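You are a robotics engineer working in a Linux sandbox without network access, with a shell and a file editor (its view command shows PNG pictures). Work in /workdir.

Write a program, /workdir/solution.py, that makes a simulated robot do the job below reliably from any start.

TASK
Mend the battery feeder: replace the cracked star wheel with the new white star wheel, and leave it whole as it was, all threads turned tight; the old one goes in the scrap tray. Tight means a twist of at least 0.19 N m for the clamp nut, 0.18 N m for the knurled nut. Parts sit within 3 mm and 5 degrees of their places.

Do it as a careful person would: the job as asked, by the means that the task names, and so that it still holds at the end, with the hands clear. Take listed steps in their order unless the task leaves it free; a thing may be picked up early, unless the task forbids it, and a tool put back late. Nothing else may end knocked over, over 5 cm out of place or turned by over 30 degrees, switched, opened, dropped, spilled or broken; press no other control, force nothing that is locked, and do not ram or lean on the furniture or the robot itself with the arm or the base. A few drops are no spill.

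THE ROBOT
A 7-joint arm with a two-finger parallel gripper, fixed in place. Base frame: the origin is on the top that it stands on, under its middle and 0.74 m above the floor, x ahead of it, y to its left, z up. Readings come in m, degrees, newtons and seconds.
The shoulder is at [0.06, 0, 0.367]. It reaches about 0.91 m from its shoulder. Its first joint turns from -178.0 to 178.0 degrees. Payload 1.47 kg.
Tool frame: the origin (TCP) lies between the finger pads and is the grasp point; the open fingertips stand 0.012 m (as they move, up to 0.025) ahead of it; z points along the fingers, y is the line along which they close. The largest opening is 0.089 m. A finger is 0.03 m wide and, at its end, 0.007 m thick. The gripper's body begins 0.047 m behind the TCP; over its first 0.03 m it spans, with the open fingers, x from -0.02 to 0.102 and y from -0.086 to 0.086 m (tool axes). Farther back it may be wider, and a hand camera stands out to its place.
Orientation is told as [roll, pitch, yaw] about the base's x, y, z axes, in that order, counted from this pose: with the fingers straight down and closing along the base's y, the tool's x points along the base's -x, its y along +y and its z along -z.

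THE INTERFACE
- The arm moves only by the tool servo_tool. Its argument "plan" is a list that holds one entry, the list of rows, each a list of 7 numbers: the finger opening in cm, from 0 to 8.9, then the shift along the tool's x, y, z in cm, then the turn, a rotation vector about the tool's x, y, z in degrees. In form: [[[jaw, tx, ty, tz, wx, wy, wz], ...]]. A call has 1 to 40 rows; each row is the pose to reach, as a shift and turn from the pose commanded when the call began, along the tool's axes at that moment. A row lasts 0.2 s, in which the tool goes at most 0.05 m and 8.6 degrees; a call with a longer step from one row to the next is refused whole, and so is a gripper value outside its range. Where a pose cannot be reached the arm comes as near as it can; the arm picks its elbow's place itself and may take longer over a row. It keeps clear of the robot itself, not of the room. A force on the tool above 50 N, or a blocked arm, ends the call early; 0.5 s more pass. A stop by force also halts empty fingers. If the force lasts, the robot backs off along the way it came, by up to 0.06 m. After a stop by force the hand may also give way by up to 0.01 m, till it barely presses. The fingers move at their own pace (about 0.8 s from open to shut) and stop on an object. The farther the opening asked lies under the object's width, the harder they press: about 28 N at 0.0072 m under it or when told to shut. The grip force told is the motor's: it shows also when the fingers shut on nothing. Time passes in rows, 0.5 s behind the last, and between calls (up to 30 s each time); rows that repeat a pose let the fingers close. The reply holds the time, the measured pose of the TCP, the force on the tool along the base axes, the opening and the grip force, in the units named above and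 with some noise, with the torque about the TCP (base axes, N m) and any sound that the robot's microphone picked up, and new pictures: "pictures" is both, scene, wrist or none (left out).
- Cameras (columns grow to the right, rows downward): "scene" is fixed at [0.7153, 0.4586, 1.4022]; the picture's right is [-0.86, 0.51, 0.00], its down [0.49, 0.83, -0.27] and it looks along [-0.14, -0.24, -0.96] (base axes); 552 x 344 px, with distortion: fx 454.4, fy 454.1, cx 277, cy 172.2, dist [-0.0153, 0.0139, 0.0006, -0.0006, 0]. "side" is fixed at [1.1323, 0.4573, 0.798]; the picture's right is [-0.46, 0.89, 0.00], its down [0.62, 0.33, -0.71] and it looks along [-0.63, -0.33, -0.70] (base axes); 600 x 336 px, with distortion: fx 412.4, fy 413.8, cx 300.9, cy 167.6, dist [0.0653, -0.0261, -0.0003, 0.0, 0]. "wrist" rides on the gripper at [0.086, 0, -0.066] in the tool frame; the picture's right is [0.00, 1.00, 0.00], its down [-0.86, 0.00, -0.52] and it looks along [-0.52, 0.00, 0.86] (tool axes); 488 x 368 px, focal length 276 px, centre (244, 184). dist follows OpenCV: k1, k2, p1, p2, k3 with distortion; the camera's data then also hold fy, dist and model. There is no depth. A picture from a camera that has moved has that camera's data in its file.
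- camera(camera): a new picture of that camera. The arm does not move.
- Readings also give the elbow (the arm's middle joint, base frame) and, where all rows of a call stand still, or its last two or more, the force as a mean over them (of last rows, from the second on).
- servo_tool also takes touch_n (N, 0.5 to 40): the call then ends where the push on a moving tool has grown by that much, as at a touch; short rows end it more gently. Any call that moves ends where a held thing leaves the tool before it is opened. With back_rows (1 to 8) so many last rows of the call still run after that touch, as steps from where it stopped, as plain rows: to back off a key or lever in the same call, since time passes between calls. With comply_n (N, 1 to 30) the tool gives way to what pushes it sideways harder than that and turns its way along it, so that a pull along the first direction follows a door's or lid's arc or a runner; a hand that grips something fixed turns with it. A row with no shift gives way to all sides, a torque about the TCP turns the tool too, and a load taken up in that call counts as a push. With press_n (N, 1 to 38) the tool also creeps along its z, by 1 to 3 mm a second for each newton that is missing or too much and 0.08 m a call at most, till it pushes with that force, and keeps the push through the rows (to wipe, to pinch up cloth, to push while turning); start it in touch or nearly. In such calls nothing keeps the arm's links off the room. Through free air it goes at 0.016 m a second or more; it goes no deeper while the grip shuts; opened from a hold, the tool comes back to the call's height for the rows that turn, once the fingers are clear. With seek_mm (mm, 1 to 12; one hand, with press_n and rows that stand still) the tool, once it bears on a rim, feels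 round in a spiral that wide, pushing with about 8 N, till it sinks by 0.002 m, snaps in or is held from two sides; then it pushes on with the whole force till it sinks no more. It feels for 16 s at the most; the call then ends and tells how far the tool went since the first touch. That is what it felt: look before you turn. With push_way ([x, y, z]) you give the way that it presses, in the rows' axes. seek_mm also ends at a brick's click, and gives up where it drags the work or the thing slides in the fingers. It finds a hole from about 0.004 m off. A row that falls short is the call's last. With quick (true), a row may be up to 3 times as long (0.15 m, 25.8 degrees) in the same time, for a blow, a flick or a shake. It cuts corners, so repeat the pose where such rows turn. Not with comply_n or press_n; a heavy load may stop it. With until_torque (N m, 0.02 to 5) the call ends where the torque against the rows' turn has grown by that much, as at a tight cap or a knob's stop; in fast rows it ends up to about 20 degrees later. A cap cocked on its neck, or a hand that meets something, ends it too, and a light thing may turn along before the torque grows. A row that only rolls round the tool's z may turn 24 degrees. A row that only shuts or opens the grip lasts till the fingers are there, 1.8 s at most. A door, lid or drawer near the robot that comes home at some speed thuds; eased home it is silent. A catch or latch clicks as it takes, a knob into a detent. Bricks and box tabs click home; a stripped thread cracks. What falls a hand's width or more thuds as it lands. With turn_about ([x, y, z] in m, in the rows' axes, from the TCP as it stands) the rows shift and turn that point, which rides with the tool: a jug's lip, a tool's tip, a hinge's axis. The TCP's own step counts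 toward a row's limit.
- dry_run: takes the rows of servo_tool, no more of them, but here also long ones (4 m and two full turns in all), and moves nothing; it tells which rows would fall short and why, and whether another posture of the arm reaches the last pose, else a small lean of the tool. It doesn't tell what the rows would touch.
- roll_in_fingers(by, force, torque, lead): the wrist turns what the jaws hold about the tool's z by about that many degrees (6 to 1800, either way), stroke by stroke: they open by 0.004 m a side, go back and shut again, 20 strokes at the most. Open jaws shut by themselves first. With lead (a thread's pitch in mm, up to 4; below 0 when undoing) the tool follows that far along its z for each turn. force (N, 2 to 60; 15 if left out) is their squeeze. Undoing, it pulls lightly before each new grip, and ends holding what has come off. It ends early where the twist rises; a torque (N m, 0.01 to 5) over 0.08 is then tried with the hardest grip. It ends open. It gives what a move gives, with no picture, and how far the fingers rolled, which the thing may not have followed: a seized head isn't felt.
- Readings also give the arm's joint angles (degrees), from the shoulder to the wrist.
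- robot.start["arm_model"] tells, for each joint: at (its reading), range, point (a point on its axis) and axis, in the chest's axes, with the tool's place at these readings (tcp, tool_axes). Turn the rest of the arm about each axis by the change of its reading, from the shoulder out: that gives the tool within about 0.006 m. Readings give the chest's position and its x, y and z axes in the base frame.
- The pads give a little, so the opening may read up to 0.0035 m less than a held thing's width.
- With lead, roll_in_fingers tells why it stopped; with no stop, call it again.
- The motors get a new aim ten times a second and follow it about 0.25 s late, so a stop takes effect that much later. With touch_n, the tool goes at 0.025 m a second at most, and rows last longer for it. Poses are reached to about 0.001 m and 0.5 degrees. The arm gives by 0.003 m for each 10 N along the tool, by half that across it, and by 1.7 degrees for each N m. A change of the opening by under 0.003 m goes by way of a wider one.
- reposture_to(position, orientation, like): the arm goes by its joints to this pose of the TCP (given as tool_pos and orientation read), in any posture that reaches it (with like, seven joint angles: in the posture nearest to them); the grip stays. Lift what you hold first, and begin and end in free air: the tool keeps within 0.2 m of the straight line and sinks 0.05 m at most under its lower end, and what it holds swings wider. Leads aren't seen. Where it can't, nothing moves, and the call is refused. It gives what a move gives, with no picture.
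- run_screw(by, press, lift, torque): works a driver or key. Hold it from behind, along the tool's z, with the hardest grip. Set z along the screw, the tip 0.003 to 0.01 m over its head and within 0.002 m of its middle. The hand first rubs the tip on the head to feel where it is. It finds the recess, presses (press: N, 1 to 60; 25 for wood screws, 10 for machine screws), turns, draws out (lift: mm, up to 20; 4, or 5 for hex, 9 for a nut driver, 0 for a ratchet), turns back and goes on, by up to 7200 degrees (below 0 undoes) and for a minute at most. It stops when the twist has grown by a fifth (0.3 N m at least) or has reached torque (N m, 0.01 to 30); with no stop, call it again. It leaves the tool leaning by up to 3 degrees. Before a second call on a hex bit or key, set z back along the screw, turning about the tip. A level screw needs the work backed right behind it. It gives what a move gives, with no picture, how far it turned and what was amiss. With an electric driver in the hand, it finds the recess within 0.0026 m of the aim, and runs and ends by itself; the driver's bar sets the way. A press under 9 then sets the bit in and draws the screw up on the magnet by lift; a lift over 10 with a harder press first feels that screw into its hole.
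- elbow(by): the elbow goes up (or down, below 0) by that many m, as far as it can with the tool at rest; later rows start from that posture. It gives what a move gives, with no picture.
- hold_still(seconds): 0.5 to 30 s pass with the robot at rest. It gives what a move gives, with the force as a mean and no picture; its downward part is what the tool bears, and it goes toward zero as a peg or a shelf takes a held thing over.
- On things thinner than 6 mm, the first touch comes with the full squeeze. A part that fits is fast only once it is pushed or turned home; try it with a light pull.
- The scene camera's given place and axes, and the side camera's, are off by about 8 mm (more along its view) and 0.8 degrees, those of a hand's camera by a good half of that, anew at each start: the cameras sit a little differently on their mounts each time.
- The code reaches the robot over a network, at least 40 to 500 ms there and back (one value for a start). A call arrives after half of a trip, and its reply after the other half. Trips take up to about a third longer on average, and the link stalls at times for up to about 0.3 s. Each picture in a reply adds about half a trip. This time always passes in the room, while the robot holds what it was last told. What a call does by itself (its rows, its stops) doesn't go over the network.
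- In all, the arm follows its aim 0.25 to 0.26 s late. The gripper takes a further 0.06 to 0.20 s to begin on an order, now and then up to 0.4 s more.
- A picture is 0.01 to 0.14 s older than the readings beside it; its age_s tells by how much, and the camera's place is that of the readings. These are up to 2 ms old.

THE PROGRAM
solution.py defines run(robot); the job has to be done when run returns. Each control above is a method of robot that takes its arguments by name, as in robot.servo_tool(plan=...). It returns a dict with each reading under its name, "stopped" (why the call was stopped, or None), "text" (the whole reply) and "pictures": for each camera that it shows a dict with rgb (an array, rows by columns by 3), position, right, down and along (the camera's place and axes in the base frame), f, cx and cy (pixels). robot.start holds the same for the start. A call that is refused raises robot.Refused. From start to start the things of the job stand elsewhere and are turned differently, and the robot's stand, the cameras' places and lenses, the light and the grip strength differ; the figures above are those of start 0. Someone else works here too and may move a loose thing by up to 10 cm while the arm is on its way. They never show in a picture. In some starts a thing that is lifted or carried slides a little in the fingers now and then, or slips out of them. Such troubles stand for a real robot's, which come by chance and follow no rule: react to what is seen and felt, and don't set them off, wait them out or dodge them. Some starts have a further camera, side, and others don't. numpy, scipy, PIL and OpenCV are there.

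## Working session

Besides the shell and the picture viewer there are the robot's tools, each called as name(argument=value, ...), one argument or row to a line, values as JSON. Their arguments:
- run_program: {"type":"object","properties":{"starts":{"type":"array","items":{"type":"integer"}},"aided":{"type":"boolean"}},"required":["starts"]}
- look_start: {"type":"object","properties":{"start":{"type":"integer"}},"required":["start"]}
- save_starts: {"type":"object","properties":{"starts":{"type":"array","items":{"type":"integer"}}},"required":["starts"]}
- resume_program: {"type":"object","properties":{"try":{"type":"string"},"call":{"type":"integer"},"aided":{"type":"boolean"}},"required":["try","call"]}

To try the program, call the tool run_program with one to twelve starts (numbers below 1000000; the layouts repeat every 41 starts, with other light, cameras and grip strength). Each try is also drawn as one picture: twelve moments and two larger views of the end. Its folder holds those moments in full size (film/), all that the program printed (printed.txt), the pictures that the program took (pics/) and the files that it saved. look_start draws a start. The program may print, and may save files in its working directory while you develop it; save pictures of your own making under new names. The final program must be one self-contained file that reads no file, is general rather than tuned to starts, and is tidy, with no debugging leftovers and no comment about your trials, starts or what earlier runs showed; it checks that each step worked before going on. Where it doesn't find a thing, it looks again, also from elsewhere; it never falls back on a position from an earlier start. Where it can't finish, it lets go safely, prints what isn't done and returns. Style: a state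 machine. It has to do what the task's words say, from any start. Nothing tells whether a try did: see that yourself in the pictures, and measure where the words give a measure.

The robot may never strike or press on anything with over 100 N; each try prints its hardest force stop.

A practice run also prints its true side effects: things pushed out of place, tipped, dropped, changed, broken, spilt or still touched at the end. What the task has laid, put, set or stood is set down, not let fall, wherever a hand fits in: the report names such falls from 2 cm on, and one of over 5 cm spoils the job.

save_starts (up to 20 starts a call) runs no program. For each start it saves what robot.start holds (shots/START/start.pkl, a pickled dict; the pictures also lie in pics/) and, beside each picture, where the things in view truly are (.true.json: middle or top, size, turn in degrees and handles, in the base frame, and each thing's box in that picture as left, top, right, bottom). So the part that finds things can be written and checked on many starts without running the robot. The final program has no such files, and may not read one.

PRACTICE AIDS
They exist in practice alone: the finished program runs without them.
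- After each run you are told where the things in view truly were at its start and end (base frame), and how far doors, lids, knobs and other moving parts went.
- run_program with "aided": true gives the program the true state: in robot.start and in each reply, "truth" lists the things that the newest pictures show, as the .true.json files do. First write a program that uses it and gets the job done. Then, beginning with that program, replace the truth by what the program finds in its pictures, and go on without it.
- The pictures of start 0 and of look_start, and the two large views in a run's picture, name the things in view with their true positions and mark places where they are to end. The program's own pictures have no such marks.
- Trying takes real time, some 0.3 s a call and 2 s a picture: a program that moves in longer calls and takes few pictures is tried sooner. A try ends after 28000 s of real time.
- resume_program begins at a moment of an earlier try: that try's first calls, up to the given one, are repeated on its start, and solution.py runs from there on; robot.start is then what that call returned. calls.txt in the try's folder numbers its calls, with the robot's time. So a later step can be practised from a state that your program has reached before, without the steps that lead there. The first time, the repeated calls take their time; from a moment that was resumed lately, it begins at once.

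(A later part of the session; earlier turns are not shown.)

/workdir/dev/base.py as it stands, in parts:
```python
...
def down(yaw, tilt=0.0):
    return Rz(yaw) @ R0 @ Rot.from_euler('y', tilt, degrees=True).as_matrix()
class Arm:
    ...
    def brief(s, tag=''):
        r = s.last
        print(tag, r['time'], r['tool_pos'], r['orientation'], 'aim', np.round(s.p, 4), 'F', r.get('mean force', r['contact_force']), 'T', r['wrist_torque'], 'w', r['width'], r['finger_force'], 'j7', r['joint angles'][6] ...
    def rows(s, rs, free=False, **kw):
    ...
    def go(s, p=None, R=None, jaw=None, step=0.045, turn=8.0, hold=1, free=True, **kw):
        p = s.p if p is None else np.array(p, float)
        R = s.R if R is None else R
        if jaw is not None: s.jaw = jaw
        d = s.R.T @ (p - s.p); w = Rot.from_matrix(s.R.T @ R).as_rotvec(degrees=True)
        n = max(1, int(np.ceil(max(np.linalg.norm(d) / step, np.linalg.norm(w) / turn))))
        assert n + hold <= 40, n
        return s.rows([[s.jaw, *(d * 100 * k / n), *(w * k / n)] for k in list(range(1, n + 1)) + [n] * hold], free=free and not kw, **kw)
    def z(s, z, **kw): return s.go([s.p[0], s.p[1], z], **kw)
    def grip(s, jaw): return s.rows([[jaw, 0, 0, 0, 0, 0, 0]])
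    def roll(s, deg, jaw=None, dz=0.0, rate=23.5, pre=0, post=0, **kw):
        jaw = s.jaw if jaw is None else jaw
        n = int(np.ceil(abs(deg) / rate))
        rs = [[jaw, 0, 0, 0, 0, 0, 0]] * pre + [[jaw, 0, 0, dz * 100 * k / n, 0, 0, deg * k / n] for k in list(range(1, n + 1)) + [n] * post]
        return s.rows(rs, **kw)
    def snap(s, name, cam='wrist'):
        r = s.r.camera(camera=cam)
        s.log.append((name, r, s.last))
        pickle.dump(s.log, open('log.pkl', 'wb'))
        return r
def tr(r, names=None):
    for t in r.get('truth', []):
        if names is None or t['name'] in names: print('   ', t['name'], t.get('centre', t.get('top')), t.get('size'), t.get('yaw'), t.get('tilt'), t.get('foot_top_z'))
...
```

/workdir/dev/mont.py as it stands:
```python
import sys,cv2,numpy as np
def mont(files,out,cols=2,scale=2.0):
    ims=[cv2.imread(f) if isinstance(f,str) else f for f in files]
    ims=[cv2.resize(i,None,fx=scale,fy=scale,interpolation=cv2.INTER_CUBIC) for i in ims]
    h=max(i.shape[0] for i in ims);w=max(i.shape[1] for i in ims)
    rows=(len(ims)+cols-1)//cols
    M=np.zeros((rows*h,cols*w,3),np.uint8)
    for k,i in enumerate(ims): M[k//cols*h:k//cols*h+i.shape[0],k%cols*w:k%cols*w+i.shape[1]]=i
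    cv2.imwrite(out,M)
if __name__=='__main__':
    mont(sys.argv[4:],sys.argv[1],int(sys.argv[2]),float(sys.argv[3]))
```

```bash
cd /workdir; d=$(ls -d runs/* | tail -1); head -42 $d/printed.txt | cut -c1-190; python3 dev/mont.py v/m.png 4 1 $(ls $d/pics/*wrist.png | tail -n 16 )
```

```text
 488.8 [0.4991, 0.1284, 0.1498] [0.0, 0.1, -90.1] aim [0.4996 0.1292 0.1499] F [0.3, -0.7, 0.1] T [-0.02, 0.02, -0.04] w 0.0543 0.1 j7 -69.9 None
 490.1 [0.5008, 0.13, 0.1407] [0.0, 0.1, -90.1] aim [0.5003 0.13   0.1402] F [0.2, 0.3, -0.8] T [0.01, 0.0, -0.02] w 0.0543 0.0 j7 -69.4 None
 491.3 [0.4991, 0.1294, 0.13] [0.0, 0.1, -90.1] aim [0.4998 0.1298 0.13  ] F [0.0, 1.3, -0.3] T [0.01, 0.0, 0.01] w 0.0543 0.2 j7 -69.0 None
 492.9 [0.4993, 0.1282, 0.1202] [0.0, 0.1, -90.1] aim [0.4999 0.1296 0.12  ] F [0.39, -0.14, -0.02] T [0.01, 0.01, 0.01] w 0.0543 0.0 j7 -68.7 None
wound 495.8 [0.4992, 0.129, 0.1199] [-0.1, -0.2, 39.7] aim [0.4999 0.1296 0.12  ] F [0.3, -0.5, -0.1] T [0.03, 0.0, 0.03] w 0.0454 0.1 j7 140.4 None
undo 500.6 [0.4986, 0.1299, 0.1211] [0.1, -0.1, 0.4] aim [0.4999 0.1296 0.1255] F [0.21, 3.15, -6.05] T [-0.02, -0.07, -0.02] w 0.0357 27.6 j7 -151.4 None
back 505.1 [0.5001, 0.1287, 0.1197] [-0.3, -0.1, 39.4] aim [0.4999 0.1296 0.1211] F [0.7, 0.2, 0.5] T [0.0, 0.07, 0.0] w 0.046 0.1 j7 140.5 None
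undo 509.9 [0.4993, 0.1298, 0.1209] [0.0, 0.0, 0.3] aim [0.4999 0.1296 0.1266] F [3.7, 4.87, -10.81] T [-0.06, -0.14, -0.01] w 0.0357 27.8 j7 -151.5 None
back 514.3 [0.4998, 0.1286, 0.1217] [-0.3, -0.1, 39.7] aim [0.4999 0.1296 0.1222] F [-1.1, 0.1, -0.2] T [0.0, -0.02, -0.01] w 0.046 0.1 j7 140.6 None
undo 519.2 [0.4989, 0.1299, 0.1227] [-0.1, 0.0, 0.4] aim [0.4999 0.1296 0.1277] F [6.77, 3.12, -9.73] T [-0.03, -0.02, -0.01] w 0.0364 28.0 j7 -151.9 None
back 523.6 [0.5004, 0.1296, 0.1231] [-0.3, 0.0, 39.8] aim [0.4999 0.1296 0.1233] F [0.3, -0.3, 0.3] T [-0.01, -0.02, 0.01] w 0.0458 0.1 j7 141.1 None
undo 528.5 [0.4998, 0.1301, 0.1243] [-0.1, 0.0, 0.5] aim [0.4999 0.1296 0.1288] F [6.17, 4.74, -12.0] T [0.03, -0.1, 0.0] w 0.0357 27.9 j7 -152.1 None
back 532.7 [0.4992, 0.1305, 0.123] [-0.1, 0.0, 39.6] aim [0.4999 0.1296 0.1244] F [-0.7, 0.9, 0.3] T [0.02, -0.02, 0.01] w 0.0459 0.1 j7 141.6 None
undo 537.5 [0.4996, 0.13, 0.1244] [0.0, -0.2, 0.2] aim [0.4999 0.1296 0.1299] F [8.85, 3.39, -12.31] T [-0.04, -0.11, -0.05] w 0.0356 28.3 j7 -151.9 None
back 542.0 [0.4999, 0.1292, 0.1262] [-0.3, 0.0, 39.8] aim [0.4999 0.1296 0.1255] F [-0.6, -0.2, 0.2] T [-0.02, -0.01, 0.01] w 0.0463 0.1 j7 141.9 None
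undo 546.8 [0.4993, 0.1301, 0.1272] [0.0, 0.0, 0.4] aim [0.4999 0.1296 0.131 ] F [7.23, 3.61, -9.54] T [-0.01, -0.12, -0.03] w 0.0361 28.5 j7 -152.5 None
back 551.2 [0.5004, 0.1287, 0.1261] [-0.2, 0.0, 39.9] aim [0.4999 0.1296 0.1266] F [1.0, -0.2, -0.1] T [-0.02, 0.02, -0.01] w 0.0458 0.0 j7 141.5 None
undo 556.1 [0.499, 0.1295, 0.1313] [-0.4, 0.0, 0.1] aim [0.4999 0.1296 0.1321] F [-0.17, 0.12, -0.41] T [0.01, -0.01, 0.01] w 0.036 27.7 j7 -152.4 None
    clamp nut [0.5, 0.129, 0.114] [0.036, 0.036, 0.022] -99.0 0 [0.102, 0.125]
over 567.3 [0.3271, 0.3003, 0.0419] [-0.1, -0.1, -89.9] aim [0.3297 0.3    0.0411] F [1.1, -0.4, 0.4] T [-0.02, -0.03, 0.03] w 0.036 27.7 j7 -21.4 None
touch 569.9 [0.3301, 0.2998, 0.0288] [-0.1, -0.1, -89.9] aim [0.3297 0.3    0.0288] F [0.2, -0.8, 0.5] T [0.0, 0.03, 0.02] w 0.0356 27.6 j7 -20.5 stopped in row 9: the force on the tool chan
    clamp disc [0.5, 0.13, 0.085] [0.042, 0.04, 0.01] 180.0 0 [0.08, 0.09]
 583.5 [0.4999, 0.1297, 0.1047] [0.0, -0.1, -90.0] aim [0.5    0.13   0.1041] F [-0.05, 0.12, -0.04] T [0.02, 0.0, 0.03] w 0.0422 27.2 j7 -65.7 None
over 591.8 [0.2604, 0.298, 0.0373] [0.0, 0.0, -90.0] aim [0.26   0.2998 0.0361] F [0.0, -1.2, -1.3] T [0.01, -0.03, -0.02] w 0.0422 27.8 j7 -5.6 None
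touch 594.3 [0.2614, 0.3003, 0.0246] [0.1, 0.0, -90.0] aim [0.26   0.2998 0.0246] F [-0.3, 0.0, 0.0] T [-0.01, -0.04, 0.02] w 0.0422 27.1 j7 -3.5 stopped in row 8: the force on the tool chan
    star wheel [0.256, 0.161, 0.011] [0.125, 0.125, 0.022] 179.0 0 [0.0, 0.022]
    star wheel [0.5, 0.13, 0.069] [0.125, 0.125, 0.022] -180.0 0 [0.058, 0.08]
 607.9 [0.5001, 0.1299, 0.094] [0.0, 0.0, -90.0] aim [0.5    0.13   0.0931] F [-0.21, 0.06, 0.24] T [0.02, 0.0, 0.02] w 0.0361 28.1 j7 -63.3 None
over 616.5 [0.6205, -0.0218, 0.0491] [0.1, 0.0, -90.0] aim [ 0.62   -0.0202  0.0472] F [0.4, -0.5, -1.2] T [0.0, 0.01, 0.01] w 0.0361 28.0 j7 -84.1 None
touch 619.3 [0.6214, -0.0203, 0.036] [0.2, 0.0, -90.0] aim [ 0.62   -0.0202  0.036 ] F [0.5, 0.6, 0.3] T [-0.02, -0.05, 0.0] w 0.0361 28.0 j7 -83.7 stopped in row 9: the force on the tool ch
    star wheel [0.256, 0.161, 0.011] [0.125, 0.125, 0.022] 179.0 0 [0.0, 0.022]
    spacer ring [0.5, 0.13, 0.05] [0.038, 0.036, 0.016] -180.0 0 [0.042, 0.058]
    star wheel [0.622, -0.02, 0.011] [0.125, 0.125, 0.022] -180.0 0 [0.0, 0.022]
    clamp disc [0.261, 0.3, 0.005] [0.042, 0.04, 0.01] -180.0 0 [0.0, 0.01]
    guard bar [0.652, 0.278, 0.005] [0.236, 0.048, 0.01] 179.0 0 [0.0, 0.01]
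    clamp nut [0.33, 0.299, 0.011] [0.036, 0.036, 0.022] 171.0 0 [0.0, 0.022]
    knurled nut [0.462, 0.281, 0.01] [0.028, 0.028, 0.019] 178.0 0 [0.0, 0.019]
    knurled nut [0.398, 0.28, 0.01] [0.028, 0.028, 0.019] -179.0 0 [0.0, 0.019]
    cracked star wheel [0.5, 0.13, 0.031] [0.125, 0.125, 0.022] -180.0 0 [0.02, 0.042]
    scrap tray [0.79, 0.05, 0.004] [0.194, 0.174] -180.0 None None
    leaflet [0.504, -0.194, 0.133] [0.42, 0.193, 0.265] 168.0 0 [0.0, 0.265]
    scrap tray [0.79, 0.05, 0.018] [0.2, 0.18, 0.035] -180.0 0 [0.0, 0.035]
```

View /workdir/v/m.png

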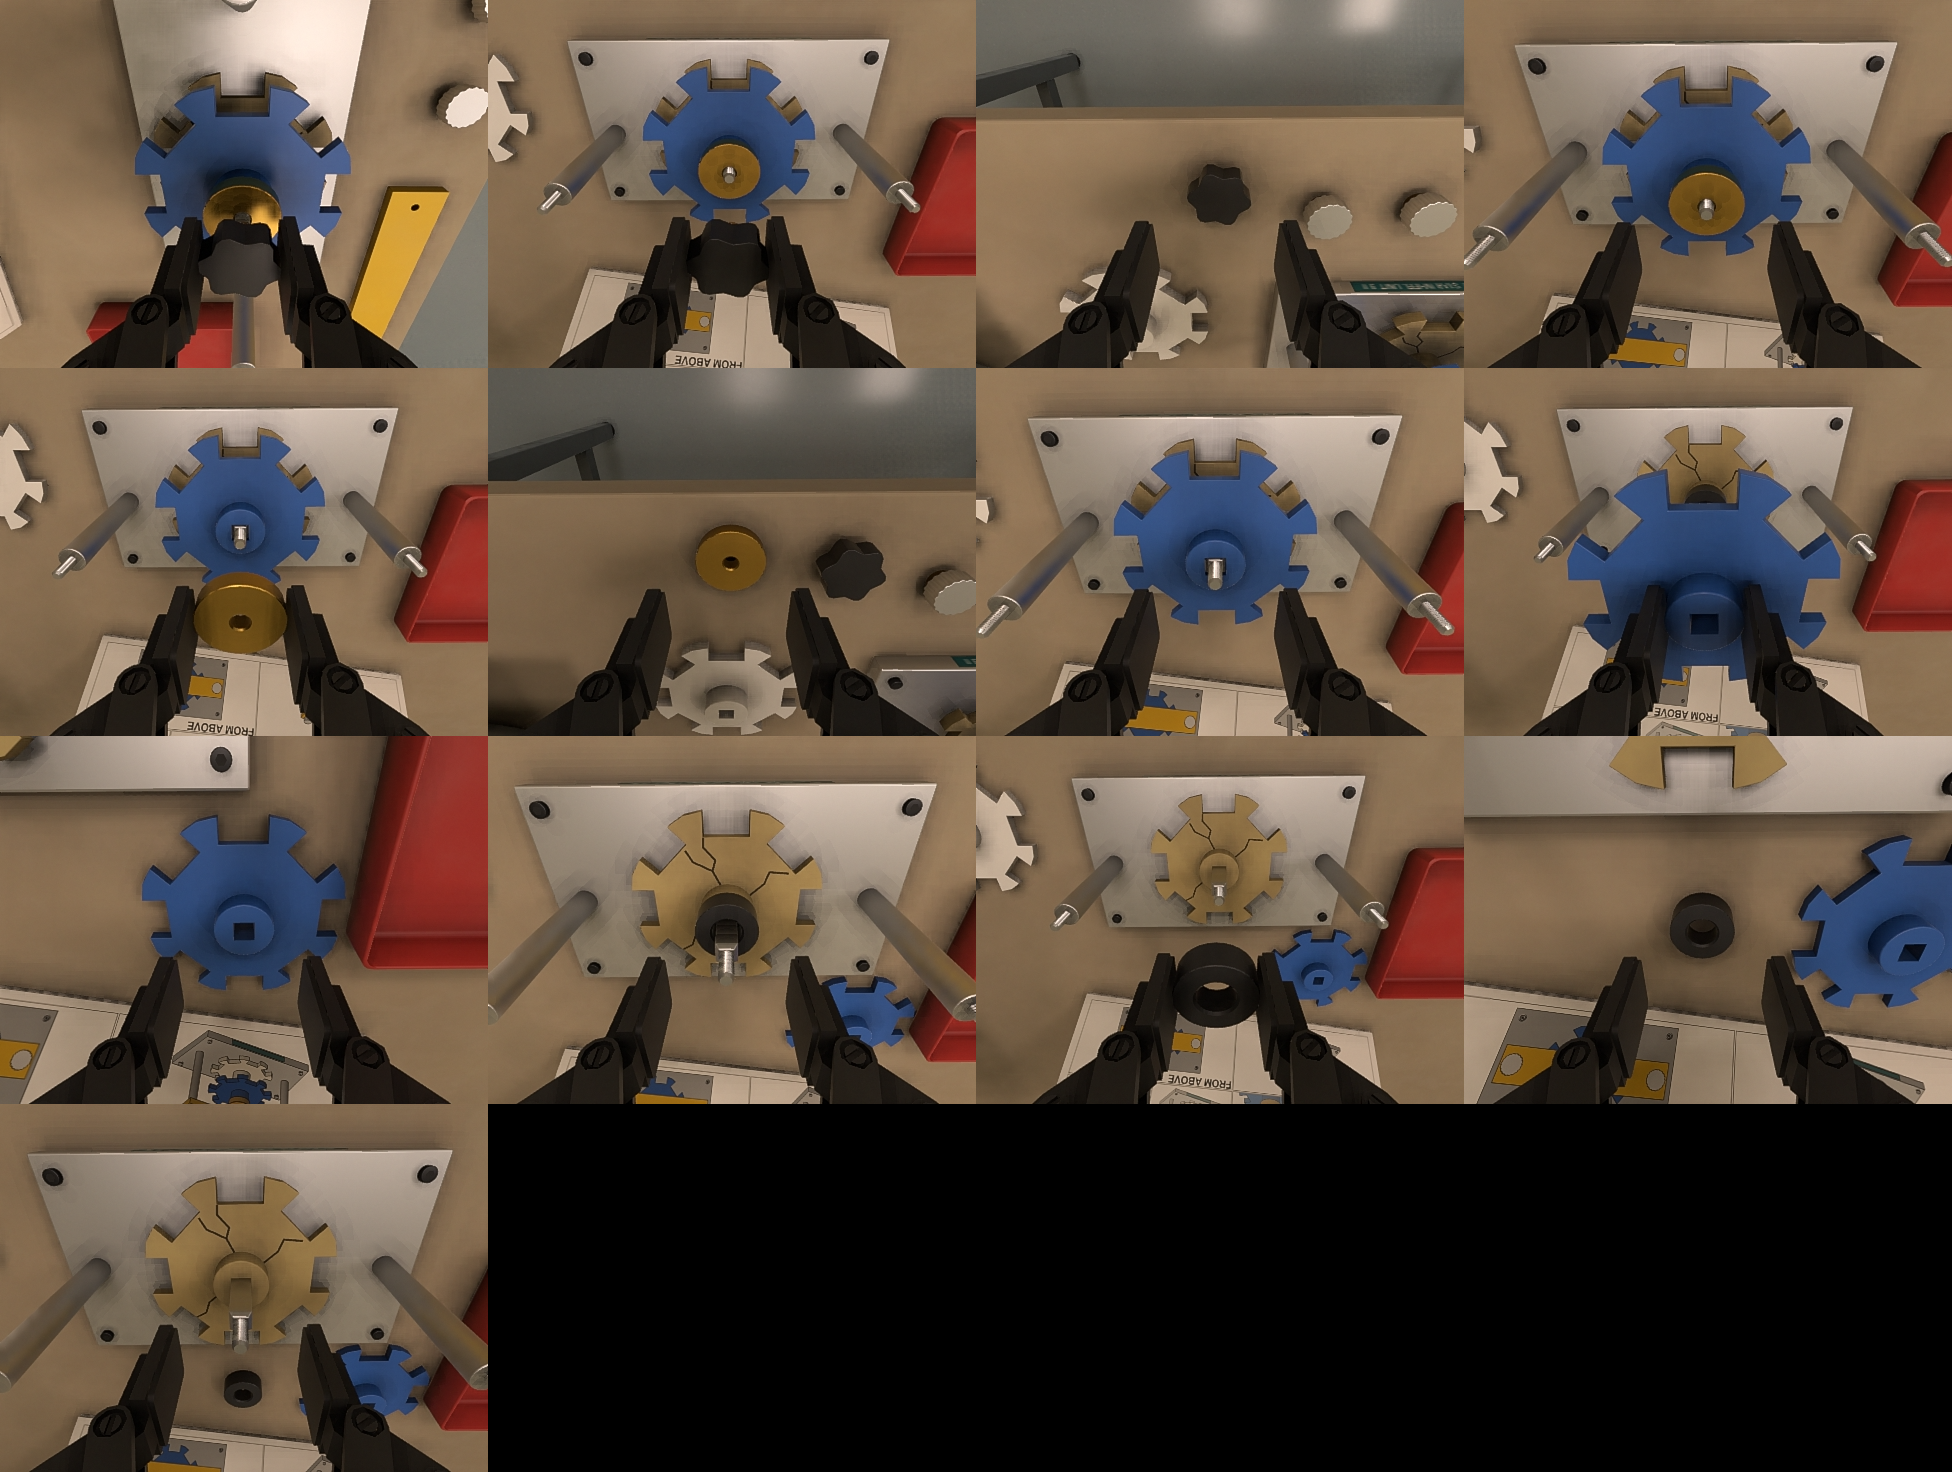

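```bash
cd /workdir; tail -2 runs/009_start0/calls.txt; cat dev/base.py > solution.py; cat >> solution.py <<'EOF'
def pickup(a, xy, z, jaw, yaw=-90):
    a.z(max(a.p[2], 0.19)); a.go([*xy, 0.19], down(yaw), jaw=jaw); a.z(z + 0.02); a.z(z, step=0.005, hold=2); a.grip(0); a.brief('pick')
    a.z(z + 0.02, step=0.01); a.z(0.19)
def run(robot):
    a = Arm(robot, 5.5)
    th = 30
    a.go([0.5, 0.13 - 0.005, 0.16], down(-90, th)); a.z(0.075); a.z(0.0585, step=0.004, hold=2); a.brief(); a.snap('tilted')
    a.grip(0); a.brief()
    a.z(0.125, step=0.008); a.brief('up'); a.z(0.20); tr(a.snap('held'), ['cracked star wheel'])
    a.go([0.77, 0.05, 0.2], down(4 - 180, th)); a.brief(); a.z(0.06); a.z(0.035, step=0.002, touch_n=4); a.brief(); a.grip(5.5)
    a.z(0.15); tr(a.snap('tray'), ['cracked star wheel']); a.z(0.22)
    a.go([0.5, 0.13, 0.2], down(-90)); a.z(0.13, hold=2); a.snap('bare')
    a.go([0.5, 0.25, 0.13], down(-90, -20), hold=2); a.snap('bare2'); a.go([0.5, 0.13, 0.2], down(-90))
    pickup(a, (0.256, 0.161), 0.034, 5.5, -91)
    a.go([0.5, 0.13, 0.19], down(-90)); a.z(0.14, hold=2); tr(a.snap('held'), ['star wheel'])
    for dx, dy, dyaw in [(0, 0, 0), (0.001, 0, 0), (0, 0.0015, 0), (-0.002, 0, 0), (0, 0, 4), (0, 0, 8)]:
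        a.go([0.5 + dx, 0.13 + dy, 0.138], down(-90 + dyaw), step=0.008); a.brief('over')
        a.z(0.095, step=0.002, touch_n=6); a.brief('down')
        if a.last['stopped']:
            a.rows([[0, 0, 0, 0, 0, 0, 0]] * 3, press_n=8, seek_mm=3); a.brief('seek'); print(a.last['text'][-300:].split('\n')[-3:])
        a.z(0.138, step=0.006)
EOF
```

```text
163 652.9 s servo_tool
164 653.3 s camera
```

resume_program(
  try="009_start0",
  call=163,
  aided=true,
)

```text
start 0: the program ran to its end; ended at 804 s after 53 calls; force stops 0; side effects: feeder low is still touched; picture: runs/010_start0/film.png
truly, at the start (base frame, m): star wheel middle [0.256, 0.161, 0.011], turned 179.0 degrees; star wheel middle [0.5, 0.13, 0.069], turned 180.0 degrees; clamp disc middle [0.5, 0.13, 0.085], turned 180.0 degrees; guard bar middle [0.5, 0.13, 0.12], turned 180.0 degrees; knurled nut middle [0.602, 0.13, 0.134], turned -180.0 degrees; knurled nut middle [0.398, 0.13, 0.134], turned 180.0 degrees; cracked star wheel middle [0.5, 0.13, 0.031], turned 180.0 degrees; scrap tray top [0.79, 0.05, 0.004], turned -180.0 degrees
truly, at the end (base frame, m): star wheel middle [0.5, 0.131, 0.116], turned -174.0 degrees; spacer ring middle [0.5, -0.009, 0.008], turned -180.0 degrees; star wheel middle [0.621, -0.02, 0.011], turned -180.0 degrees; clamp disc middle [0.262, 0.301, 0.005], turned -180.0 degrees; guard bar middle [0.652, 0.278, 0.005], turned 179.0 degrees; clamp nut middle [0.33, 0.299, 0.011], turned 170.0 degrees; knurled nut middle [0.462, 0.281, 0.01], turned 178.0 degrees; knurled nut middle [0.398, 0.28, 0.01], turned -179.0 degrees; cracked star wheel middle [0.774, 0.05, 0.015], turned 94.0 degrees; scrap tray top [0.79,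 0.05, 0.004], turned -180.0 degrees; leaflet middle [0.504, -0.194, 0.133], turned 168.0 degrees; scrap tray middle [0.79, 0.05, 0.018], turned -180.0 degrees
 in row 15: the force on the tool changed by as much as was asked; the commanded pose now lies on the row's line, as far along as the tool got
seek 767.7 [0.5001, 0.1299, 0.0536] [0.3, -0.3, -90.4] aim [0.5001 0.1299 0.0536] F [0.12, -0.32, 0.66] T [0.0, -0.04, 0.0] w 0.0359 26.9 j7 -62.8 stopped in row 3: it sank and bears again, or is held from two sides; the commanded pose is now the measured one
['chest position: [0.0002, -0.0, 0.367]', 'chest axes: [[1.0, 0.0, 0.0], [0.0, 1.0, 0.0], [0.0, 0.0, 1.0]]', 'stopped in row 3: it sank and bears again, or is held from two sides; the commanded pose is now the measured one']
over 772.9 [0.4996, 0.1302, 0.1379] [-0.2, 0.0, -86.0] aim [0.4999 0.1301 0.138 ] F [-0.5, -0.3, -0.9] T [-0.01, 0.0, 0.03] w 0.0359 27.7 j7 -71.7 None
down 777.3 [0.5002, 0.1302, 0.1101] [-0.1, 0.0, -86.0] aim [0.4999 0.1301 0.1101] F [0.1, -0.2, 0.4] T [-0.01, 0.0, -0.03] w 0.0359 27.3 j7 -70.1 stopped in row 17: the force on the tool changed by as much as was asked; the commanded pose now lies on the row's line, as far along as the tool got
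seek 785.2 [0.5004, 0.1311, 0.1043] [-0.1, -0.2, -87.6] aim [0.5004 0.1311 0.1043] F [-2.16, -1.31, 6.09] T [0.02, -0.03, -0.09] w 0.0359 28.5 j7 -68.0 stopped in row 3: it sank and bears again, or is held from two sides; the commanded pose is now the measured one
['chest position: [0.0002, -0.0, 0.367]', 'chest axes: [[1.0, 0.0, 0.0], [0.0, 1.0, 0.0], [0.0, 0.0, 1.0]]', 'stopped in row 3: it sank and bears again, or is held from two sides; the commanded pose is now the measured one']
over 788.6 [0.4999, 0.1306, 0.1378] [0.2, 0.2, -82.1] aim [0.5    0.1302 0.1379] F [-1.0, 0.1, -1.2] T [-0.01, -0.02, 0.01] w 0.0359 27.2 j7 -75.4 None
down 792.9 [0.4999, 0.1307, 0.1109] [0.3, 0.3, -82.1] aim [0.5    0.1302 0.1109] F [0.4, 1.6, 0.6] T [0.07, -0.03, -0.02] w 0.0359 27.6 j7 -73.9 stopped in row 17: the force on the tool changed by as much as was asked; the commanded pose now lies on the row's line, as far along as the tool got
seek 801.8 [0.4984, 0.1312, 0.1103] [2.6, -0.4, -83.9] aim [0.4984 0.1312 0.1103] F [-1.08, 1.24, 6.52] T [0.04, 0.02, -0.04] w 0.0359 27.5 j7 -69.7 stopped in row 3: it sank and bears again, or is held from two sides; the commanded pose is now the measured one
['chest position: [0.0002, -0.0, 0.367]', 'chest axes: [[1.0, 0.0, 0.0], [0.0, 1.0, 0.0], [0.0, 0.0, 1.0]]', 'stopped in row 3: it sank and bears again, or is held from two sides; the commanded pose is now the measured one']
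```

```bash
cd /workdir; d=$(ls -d runs/* | tail -1); head -12 $d/printed.txt | cut -c1-250; python3 dev/mont.py v/m.png 3 1.3 $(ls $d/pics/*wrist.png | tail -n 16 )
```

```text
 657.0 [0.5002, 0.126, 0.0583] [-0.2, 29.9, -90.1] aim [0.4999 0.1257 0.0584] F [-0.08, 0.13, -0.04] T [0.01, -0.04, -0.01] w 0.0547 0.0 j7 -114.3 None
 659.0 [0.5002, 0.126, 0.0584] [-0.2, 29.9, -90.1] aim [0.4999 0.1257 0.0584] F [0.06, 0.0, -0.06] T [0.04, 0.03, 0.01] w 0.036 27.8 j7 -114.3 None
up 661.8 [0.4994, 0.1265, 0.1266] [-0.2, 29.9, -90.1] aim [0.4998 0.1259 0.1253] F [0.2, -0.2, -1.4] T [0.0, -0.01, 0.03] w 0.036 27.5 j7 -111.5 None
    cracked star wheel [0.502, 0.129, 0.174] [0.125, 0.125, 0.022] 180.0 0 [0.163, 0.185]
 667.0 [0.7684, 0.0479, 0.1996] [0.2, 30.1, -175.7] aim [0.7698 0.0497 0.1999] F [-0.5, -0.5, -1.1] T [0.0, 0.03, 0.01] w 0.036 28.1 j7 -11.1 None
 672.5 [0.7699, 0.049, 0.0422] [-0.2, 30.2, -175.9] aim [0.7698 0.0495 0.0422] F [0.0, 0.2, 0.7] T [0.03, -0.09, 0.01] w 0.036 28.0 j7 -13.7 stopped in row 13: the force on the tool changed by as much as was asked; the commanded pose now lies on the 
    cracked star wheel [0.774, 0.05, 0.015] [0.125, 0.125, 0.022] 94.0 0 [0.004, 0.026]
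pick 696.9 [0.2557, 0.1606, 0.034] [0.1, 0.1, -91.0] aim [0.2562 0.161  0.034 ] F [0.21, -0.13, 0.62] T [0.01, 0.02, -0.01] w 0.0359 27.7 j7 -28.7 None
    star wheel [0.499, 0.127, 0.117] [0.125, 0.125, 0.022] -180.0 0 [0.106, 0.129]
    star wheel [0.621, -0.02, 0.011] [0.125, 0.125, 0.022] -180.0 0 [0.0, 0.022]
over 706.1 [0.4999, 0.1285, 0.1373] [-0.3, -0.1, -89.9] aim [0.5    0.1298 0.1379] F [1.1, 0.7, -1.4] T [-0.02, 0.04, -0.02] w 0.0359 28.0 j7 -69.2 None
down 711.5 [0.5003, 0.13, 0.0949] [-0.3, -0.1, -90.0] aim [0.5    0.1298 0.095 ] F [-0.5, 0.0, -0.8] T [0.05, 0.02, -0.04] w 0.0359 27.7 j7 -67.1 None
```

View /workdir/v/m.png

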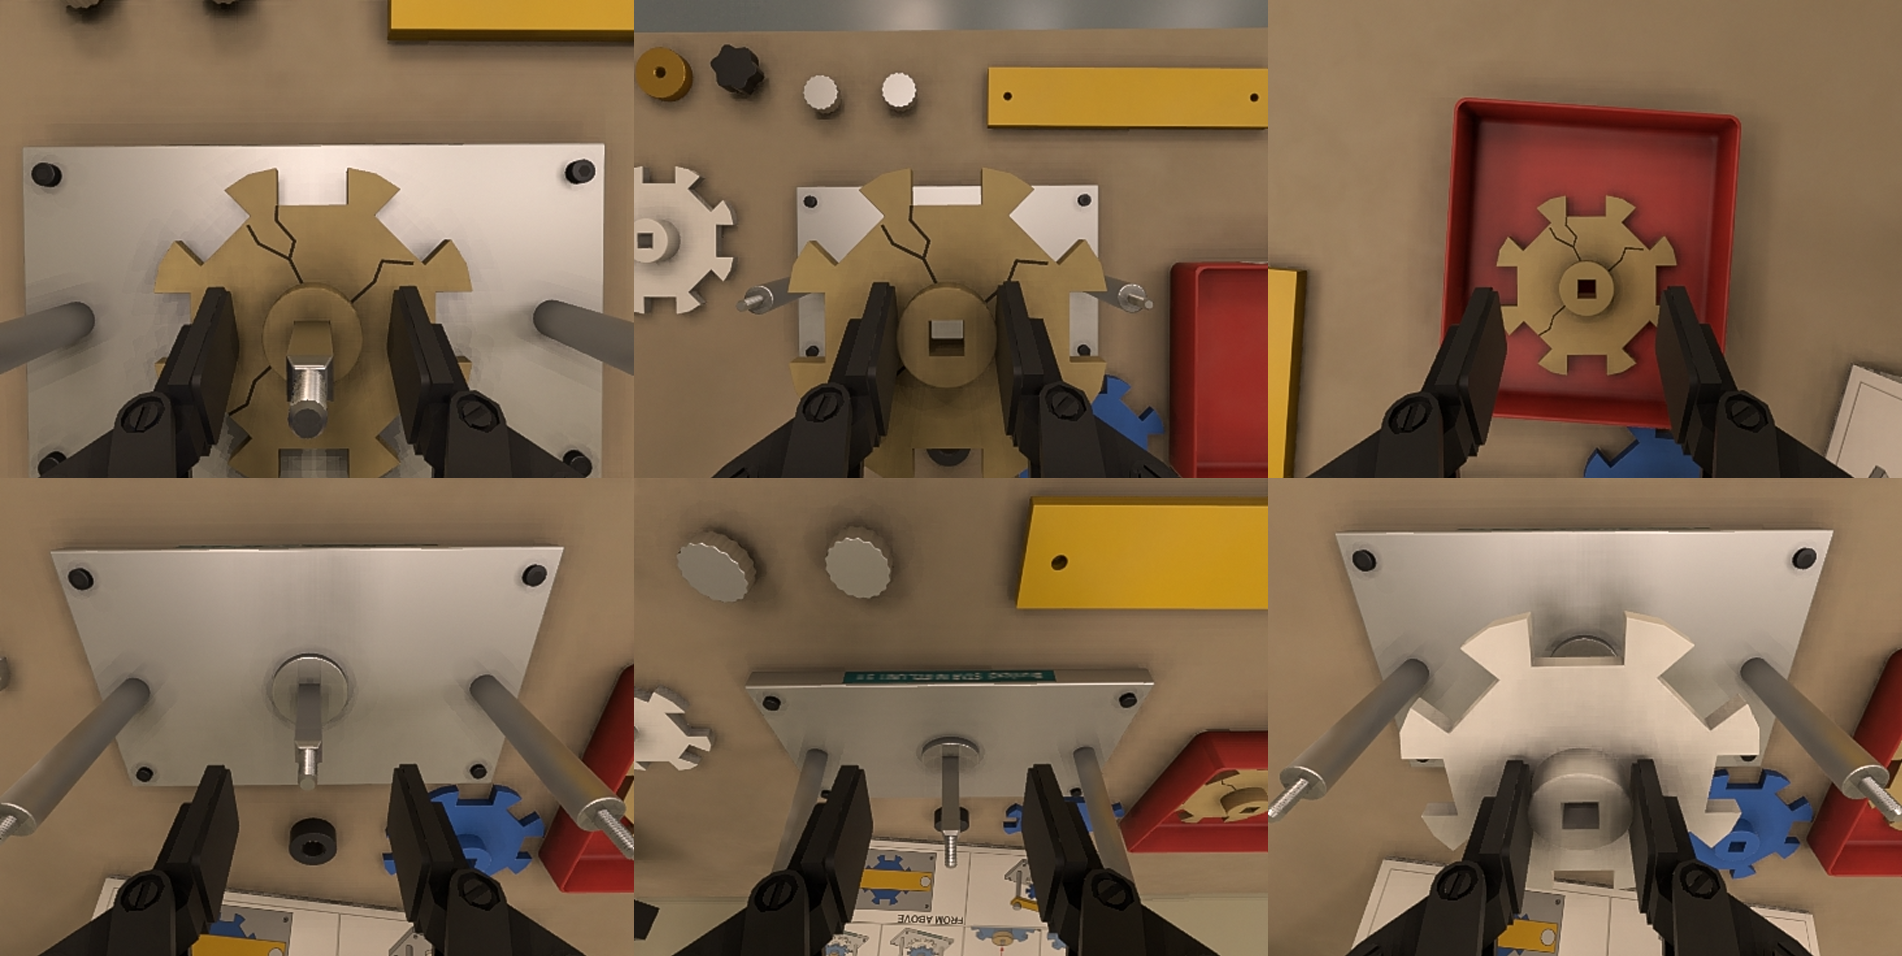

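```bash
cd /workdir; d=runs/010_start0; sed -n 12,24p $d/printed.txt | cut -c1-200 | grep -v chest; tail -32 $d/calls.txt | head -16
```

```text
down 711.5 [0.5003, 0.13, 0.0949] [-0.3, -0.1, -90.0] aim [0.5    0.1298 0.095 ] F [-0.5, 0.0, -0.8] T [0.05, 0.02, -0.04] w 0.0359 27.7 j7 -67.1 None
over 715.4 [0.5013, 0.1307, 0.1382] [-0.3, -0.1, -89.9] aim [0.501  0.1301 0.138 ] F [-0.1, -0.1, -0.5] T [0.04, -0.01, -0.02] w 0.0359 27.7 j7 -68.9 None
down 719.6 [0.5004, 0.1306, 0.11] [-0.2, -0.1, -89.9] aim [0.501  0.1301 0.11  ] F [-0.6, -0.7, -1.3] T [0.0, 0.02, 0.0] w 0.0359 26.9 j7 -67.5 stopped in row 17: the force on the tool changed by as m
seek 743.2 [0.4997, 0.1303, 0.0537] [0.4, 0.2, -91.7] aim [0.4997 0.1303 0.0537] F [-0.94, -1.5, 4.49] T [0.07, -0.04, 0.08] w 0.0359 27.5 j7 -62.9 None
over 748.5 [0.4984, 0.1312, 0.1362] [-0.4, -0.1, -89.9] aim [0.4995 0.1314 0.1374] F [0.0, -0.5, -0.7] T [0.01, 0.01, -0.01] w 0.0359 27.2 j7 -68.1 None
down 753.9 [0.4999, 0.1303, 0.0939] [-0.1, -0.2, -90.1] aim [0.4995 0.1314 0.095 ] F [2.7, -1.4, -0.8] T [-0.02, -0.11, -0.02] w 0.0359 27.3 j7 -65.8 None
over 757.8 [0.497, 0.1299, 0.1366] [-0.4, -0.1, -89.9] aim [0.4978 0.13   0.1377] F [0.0, 1.0, -1.0] T [0.02, -0.02, -0.01] w 0.0359 27.3 j7 -68.2 None
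down 761.6 [0.4977, 0.1318, 0.1131] [-0.2, -0.1, -89.9] aim [0.4978 0.13   0.1131] F [-0.6, 0.8, 1.4] T [0.06, 0.01, 0.02] w 0.0359 27.8 j7 -66.7 stopped in row 15: the force on the tool changed by as
seek 767.7 [0.5001, 0.1299, 0.0536] [0.3, -0.3, -90.4] aim [0.5001 0.1299 0.0536] F [0.12, -0.32, 0.66] T [0.0, -0.04, 0.0] w 0.0359 26.9 j7 -62.8 stopped in row 3: it sank and bears again, or is held
over 772.9 [0.4996, 0.1302, 0.1379] [-0.2, 0.0, -86.0] aim [0.4999 0.1301 0.138 ] F [-0.5, -0.3, -0.9] T [-0.01, 0.0, 0.03] w 0.0359 27.7 j7 -71.7 None
down 777.3 [0.5002, 0.1302, 0.1101] [-0.1, 0.0, -86.0] aim [0.4999 0.1301 0.1101] F [0.1, -0.2, 0.4] T [-0.01, 0.0, -0.03] w 0.0359 27.3 j7 -70.1 stopped in row 17: the force on the tool changed by as
185 688.6 s servo_tool
186 690.8 s servo_tool
187 692.7 s servo_tool
188 694.8 s servo_tool
189 696.9 s servo_tool
190 698.6 s servo_tool
191 700.5 s servo_tool
192 702.7 s servo_tool
193 704.4 s servo_tool
194 704.7 s camera
195 706.1 s servo_tool
196 711.5 s servo_tool
197 714.2 s servo_tool
198 715.4 s servo_tool
199 719.6 s servo_tool
200 743.2 s servo_tool
```

```bash
cd /workdir; cat >> dev/base.py <<'EOF'
def pickup(a, xy, z, jaw, yaw=-90):
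    a.z(max(a.p[2], 0.19)); a.go([*xy, 0.19], down(yaw), jaw=jaw); a.z(z + 0.02); a.z(z, step=0.005, hold=2); a.grip(0); a.brief('pick')
    a.z(z + 0.02, step=0.01); a.z(0.19)
def slide(a, xy, z0, z1, yaw, jaw):
    a.go([*xy, 0.19], down(yaw)); a.z(z0 + 0.015); a.z(z0, step=0.005); a.brief('over')
    for k in range(3):
        a.z(z1 - 0.006, step=0.003, touch_n=12); a.brief('down')
        if a.p[2] < z1 + 0.002: break
        a.rows([[0, 0, 0, 0, 0, 0, 0]] * 3, press_n=8, seek_mm=3); a.brief('seek')
    a.grip(jaw); a.z(a.p[2] + 0.04, step=0.02); a.z(0.19)
def screw(a, xy, z0, name, jaw, lead):
    a.go([*xy, 0.19], down(-90)); a.roll(-85); a.z(z0 + 0.012); a.z(z0 + 0.005, step=0.003); a.brief('over')
    a.z(z0 - 0.01, step=0.002, touch_n=5); a.brief('touch'); tr(a.snap('on'), [name])
    for k in range(10):
        push = 0.2 if k == 0 else 0
        rs = [[0, 0, 0, push, 0, 0, 0]] + [[0, 0, 0, push + lead * 0.089 * i / 14, 0, 0, 320 * i / 14] for i in range(1, 15)]
        a.rows(rs, until_torque=0.1); a.brief('stroke'); tr(a.last, [name])
        if a.last['stopped']: break
        if k == 0:
            a.z(a.p[2] + 0.007, hold=3, free=False); a.brief('pull'); a.z(a.p[2] - 0.005, free=False)
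        a.roll(-320, jaw, pre=1)
    a.rows([[0, 0, 0, 0, 0, 0, 0]] * 3); a.brief('still')
    a.grip(jaw); a.roll(-60); a.grip(0); a.brief('regrip')
    for k in range(12):
        a.roll(3, rate=3, post=2); a.brief('tight')
        if abs(a.last['wrist_torque'][2]) > 0.4: break
    a.grip(jaw); a.z(0.19); tr(a.snap('done'), [name]); a.roll(-65 - a.last['joint angles'][6])
EOF
cat dev/base.py > solution.py; cat >> solution.py <<'EOF'
def run(robot):
    a = Arm(robot, 0)
    a.z(0.048, step=0.004, touch_n=12); a.brief('seat'); a.grip(5); a.z(0.12, step=0.02); a.z(0.19)
    pickup(a, (0.5, -0.0095), 0.026, 5.5); slide(a, (0.501, 0.13), 0.13, 0.068, -90, 5.2)
    pickup(a, (0.6212, -0.02), 0.034, 5.5); slide(a, (0.501, 0.13), 0.138, 0.092, -90, 5.2)
    pickup(a, (0.2615, 0.3005), 0.0255, 6); slide(a, (0.501, 0.13), 0.13, 0.1055, -90, 5.6)
    pickup(a, (0.33, 0.299), 0.029, 5.5)
    screw(a, (0.5, 0.13), 0.127, 'clamp nut', 4.6, 1.25)
    pickup(a, (0.652, 0.278), 0.0245, 7, -1); slide(a, (0.5, 0.13), 0.162, 0.1395, 0, 6.5)
    a.roll(90)
    pickup(a, (0.398, 0.28), 0.028, 5)
    screw(a, (0.398, 0.13), 0.160, 'knurled nut', 3.8, 1.0)
EOF
```

```text
(no output)
```

resume_program(
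  try="010_start0",
  call=196,
  aided=true,
)

```text
start 0: the program ran to its end; ended at 1038 s after 152 calls; force stops 0; side effects: none; picture: runs/011_start0/film.png
truly, at the start (base frame, m): star wheel middle [0.256, 0.161, 0.011], turned 179.0 degrees; star wheel middle [0.5, 0.13, 0.069], turned 180.0 degrees; clamp disc middle [0.5, 0.13, 0.085], turned 180.0 degrees; guard bar middle [0.5, 0.13, 0.12], turned 180.0 degrees; knurled nut middle [0.602, 0.13, 0.134], turned -180.0 degrees; knurled nut middle [0.398, 0.13, 0.134], turned 180.0 degrees; cracked star wheel middle [0.5, 0.13, 0.031], turned 180.0 degrees; scrap tray top [0.79, 0.05, 0.004], turned -180.0 degrees
truly, at the end (base frame, m): star wheel middle [0.5, 0.13, 0.031], turned -180.0 degrees; spacer ring middle [0.501, 0.13, 0.05], turned 179.0 degrees; star wheel middle [0.5, 0.13, 0.069], turned -180.0 degrees; clamp disc middle [0.501, 0.13, 0.085], turned -180.0 degrees; guard bar middle [0.5, 0.129, 0.12], turned 180.0 degrees; clamp nut middle [0.5, 0.13, 0.102], turned 9.0 degrees; knurled nut middle [0.462, 0.281, 0.01], turned 178.0 degrees; knurled nut middle [0.398, 0.13, 0.134], turned -122.0 degrees; cracked star wheel middle [0.774, 0.05, 0.015], turned 94.0 degrees; scrap tray top [0.79, 0.05, 0.004], turned 180.0 degrees; leaflet middle [0.504, -0.194, 0.133], turned 168.0 degrees; scrap tray middle [0.79, 0.05, 0.018], turned 180.0 degrees
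easured one
    knurled nut [0.462, 0.281, 0.01] [0.028, 0.028, 0.019] 178.0 0 [0.0, 0.019]
    knurled nut [0.398, 0.13, 0.134] [0.028, 0.028, 0.019] -98.0 0 [0.125, 0.144]
still 1010.6 [0.398, 0.1297, 0.1524] [0.0, 0.0, 107.7] aim [0.398  0.1297 0.1524] F [0.18, -2.02, 0.01] T [0.03, 0.0, -0.04] w 0.0277 27.5 j7 93.3 None
regrip 1014.7 [0.3981, 0.1298, 0.1532] [0.1, 0.0, 167.5] aim [0.398  0.1297 0.1524] F [0.22, -0.16, 0.42] T [0.01, -0.02, 0.01] w 0.0274 27.8 j7 33.5 None
tight 1016.1 [0.3981, 0.1298, 0.1532] [0.0, 0.0, 164.7] aim [0.398  0.1297 0.1524] F [-2.74, 0.39, 3.98] T [0.0, -0.03, 0.08] w 0.0274 27.5 j7 36.2 None
tight 1017.5 [0.3981, 0.1298, 0.1532] [0.0, -0.1, 161.7] aim [0.398  0.1297 0.1524] F [-1.12, -0.19, 2.75] T [-0.03, -0.01, 0.12] w 0.0274 27.5 j7 39.1 None
tight 1019.0 [0.3981, 0.1297, 0.1532] [0.0, -0.1, 158.7] aim [0.398  0.1297 0.1524] F [-1.31, -0.64, 2.48] T [-0.01, 0.02, 0.11] w 0.0274 27.3 j7 42.1 None
tight 1020.4 [0.3981, 0.1297, 0.1532] [0.0, -0.1, 155.7] aim [0.398  0.1297 0.1524] F [-1.3, -0.38, 2.8] T [0.02, 0.0, 0.13] w 0.0274 28.3 j7 45.1 None
tight 1021.9 [0.3981, 0.1297, 0.1532] [0.0, 0.0, 152.6] aim [0.398  0.1297 0.1524] F [1.08, -2.06, 2.26] T [-0.03, 0.02, 0.18] w 0.0274 27.9 j7 48.3 None
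tight 1023.3 [0.3981, 0.1297, 0.1532] [0.0, 0.1, 149.8] aim [0.398  0.1297 0.1524] F [-0.63, -1.12, 3.05] T [-0.02, 0.03, 0.19] w 0.0274 28.1 j7 51.2 None
tight 1024.7 [0.3982, 0.1297, 0.1531] [0.0, 0.1, 146.9] aim [0.398  0.1297 0.1524] F [-0.51, -1.03, 3.28] T [-0.03, 0.01, 0.18] w 0.0274 28.1 j7 54.2 None
tight 1026.2 [0.3979, 0.1299, 0.1531] [0.0, 0.2, 143.9] aim [0.398  0.1297 0.1524] F [1.65, -1.41, 0.41] T [0.01, -0.02, 0.09] w 0.0274 28.2 j7 57.4 None
tight 1027.6 [0.3976, 0.1305, 0.1532] [-0.1, -0.2, 140.8] aim [0.398  0.1297 0.1524] F [2.09, 2.34, -0.21] T [-0.01, -0.06, 0.16] w 0.0268 28.4 j7 59.8 None
tight 1029.0 [0.3976, 0.1306, 0.1532] [0.0, -0.2, 138.0] aim [0.398  0.1297 0.1524] F [-1.61, 1.45, 0.87] T [0.07, 0.02, 0.17] w 0.0265 28.2 j7 62.5 None
tight 1030.5 [0.3977, 0.1305, 0.1532] [0.0, -0.3, 134.8] aim [0.398  0.1297 0.1524] F [-0.91, 0.32, 3.37] T [0.01, -0.01, 0.22] w 0.0269 28.0 j7 65.7 None
tight 1031.9 [0.3978, 0.1304, 0.1531] [0.0, -0.2, 131.9] aim [0.398  0.1297 0.1524] F [-0.54, -0.36, 3.19] T [0.0, 0.19, 0.24] w 0.0269 27.5 j7 68.6 None
    knurled nut [0.462, 0.281, 0.01] [0.028, 0.028, 0.019] 178.0 0 [0.0, 0.019]
    knurled nut [0.398, 0.13, 0.134] [0.028, 0.028, 0.019] -122.0 0 [0.125, 0.144]
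```

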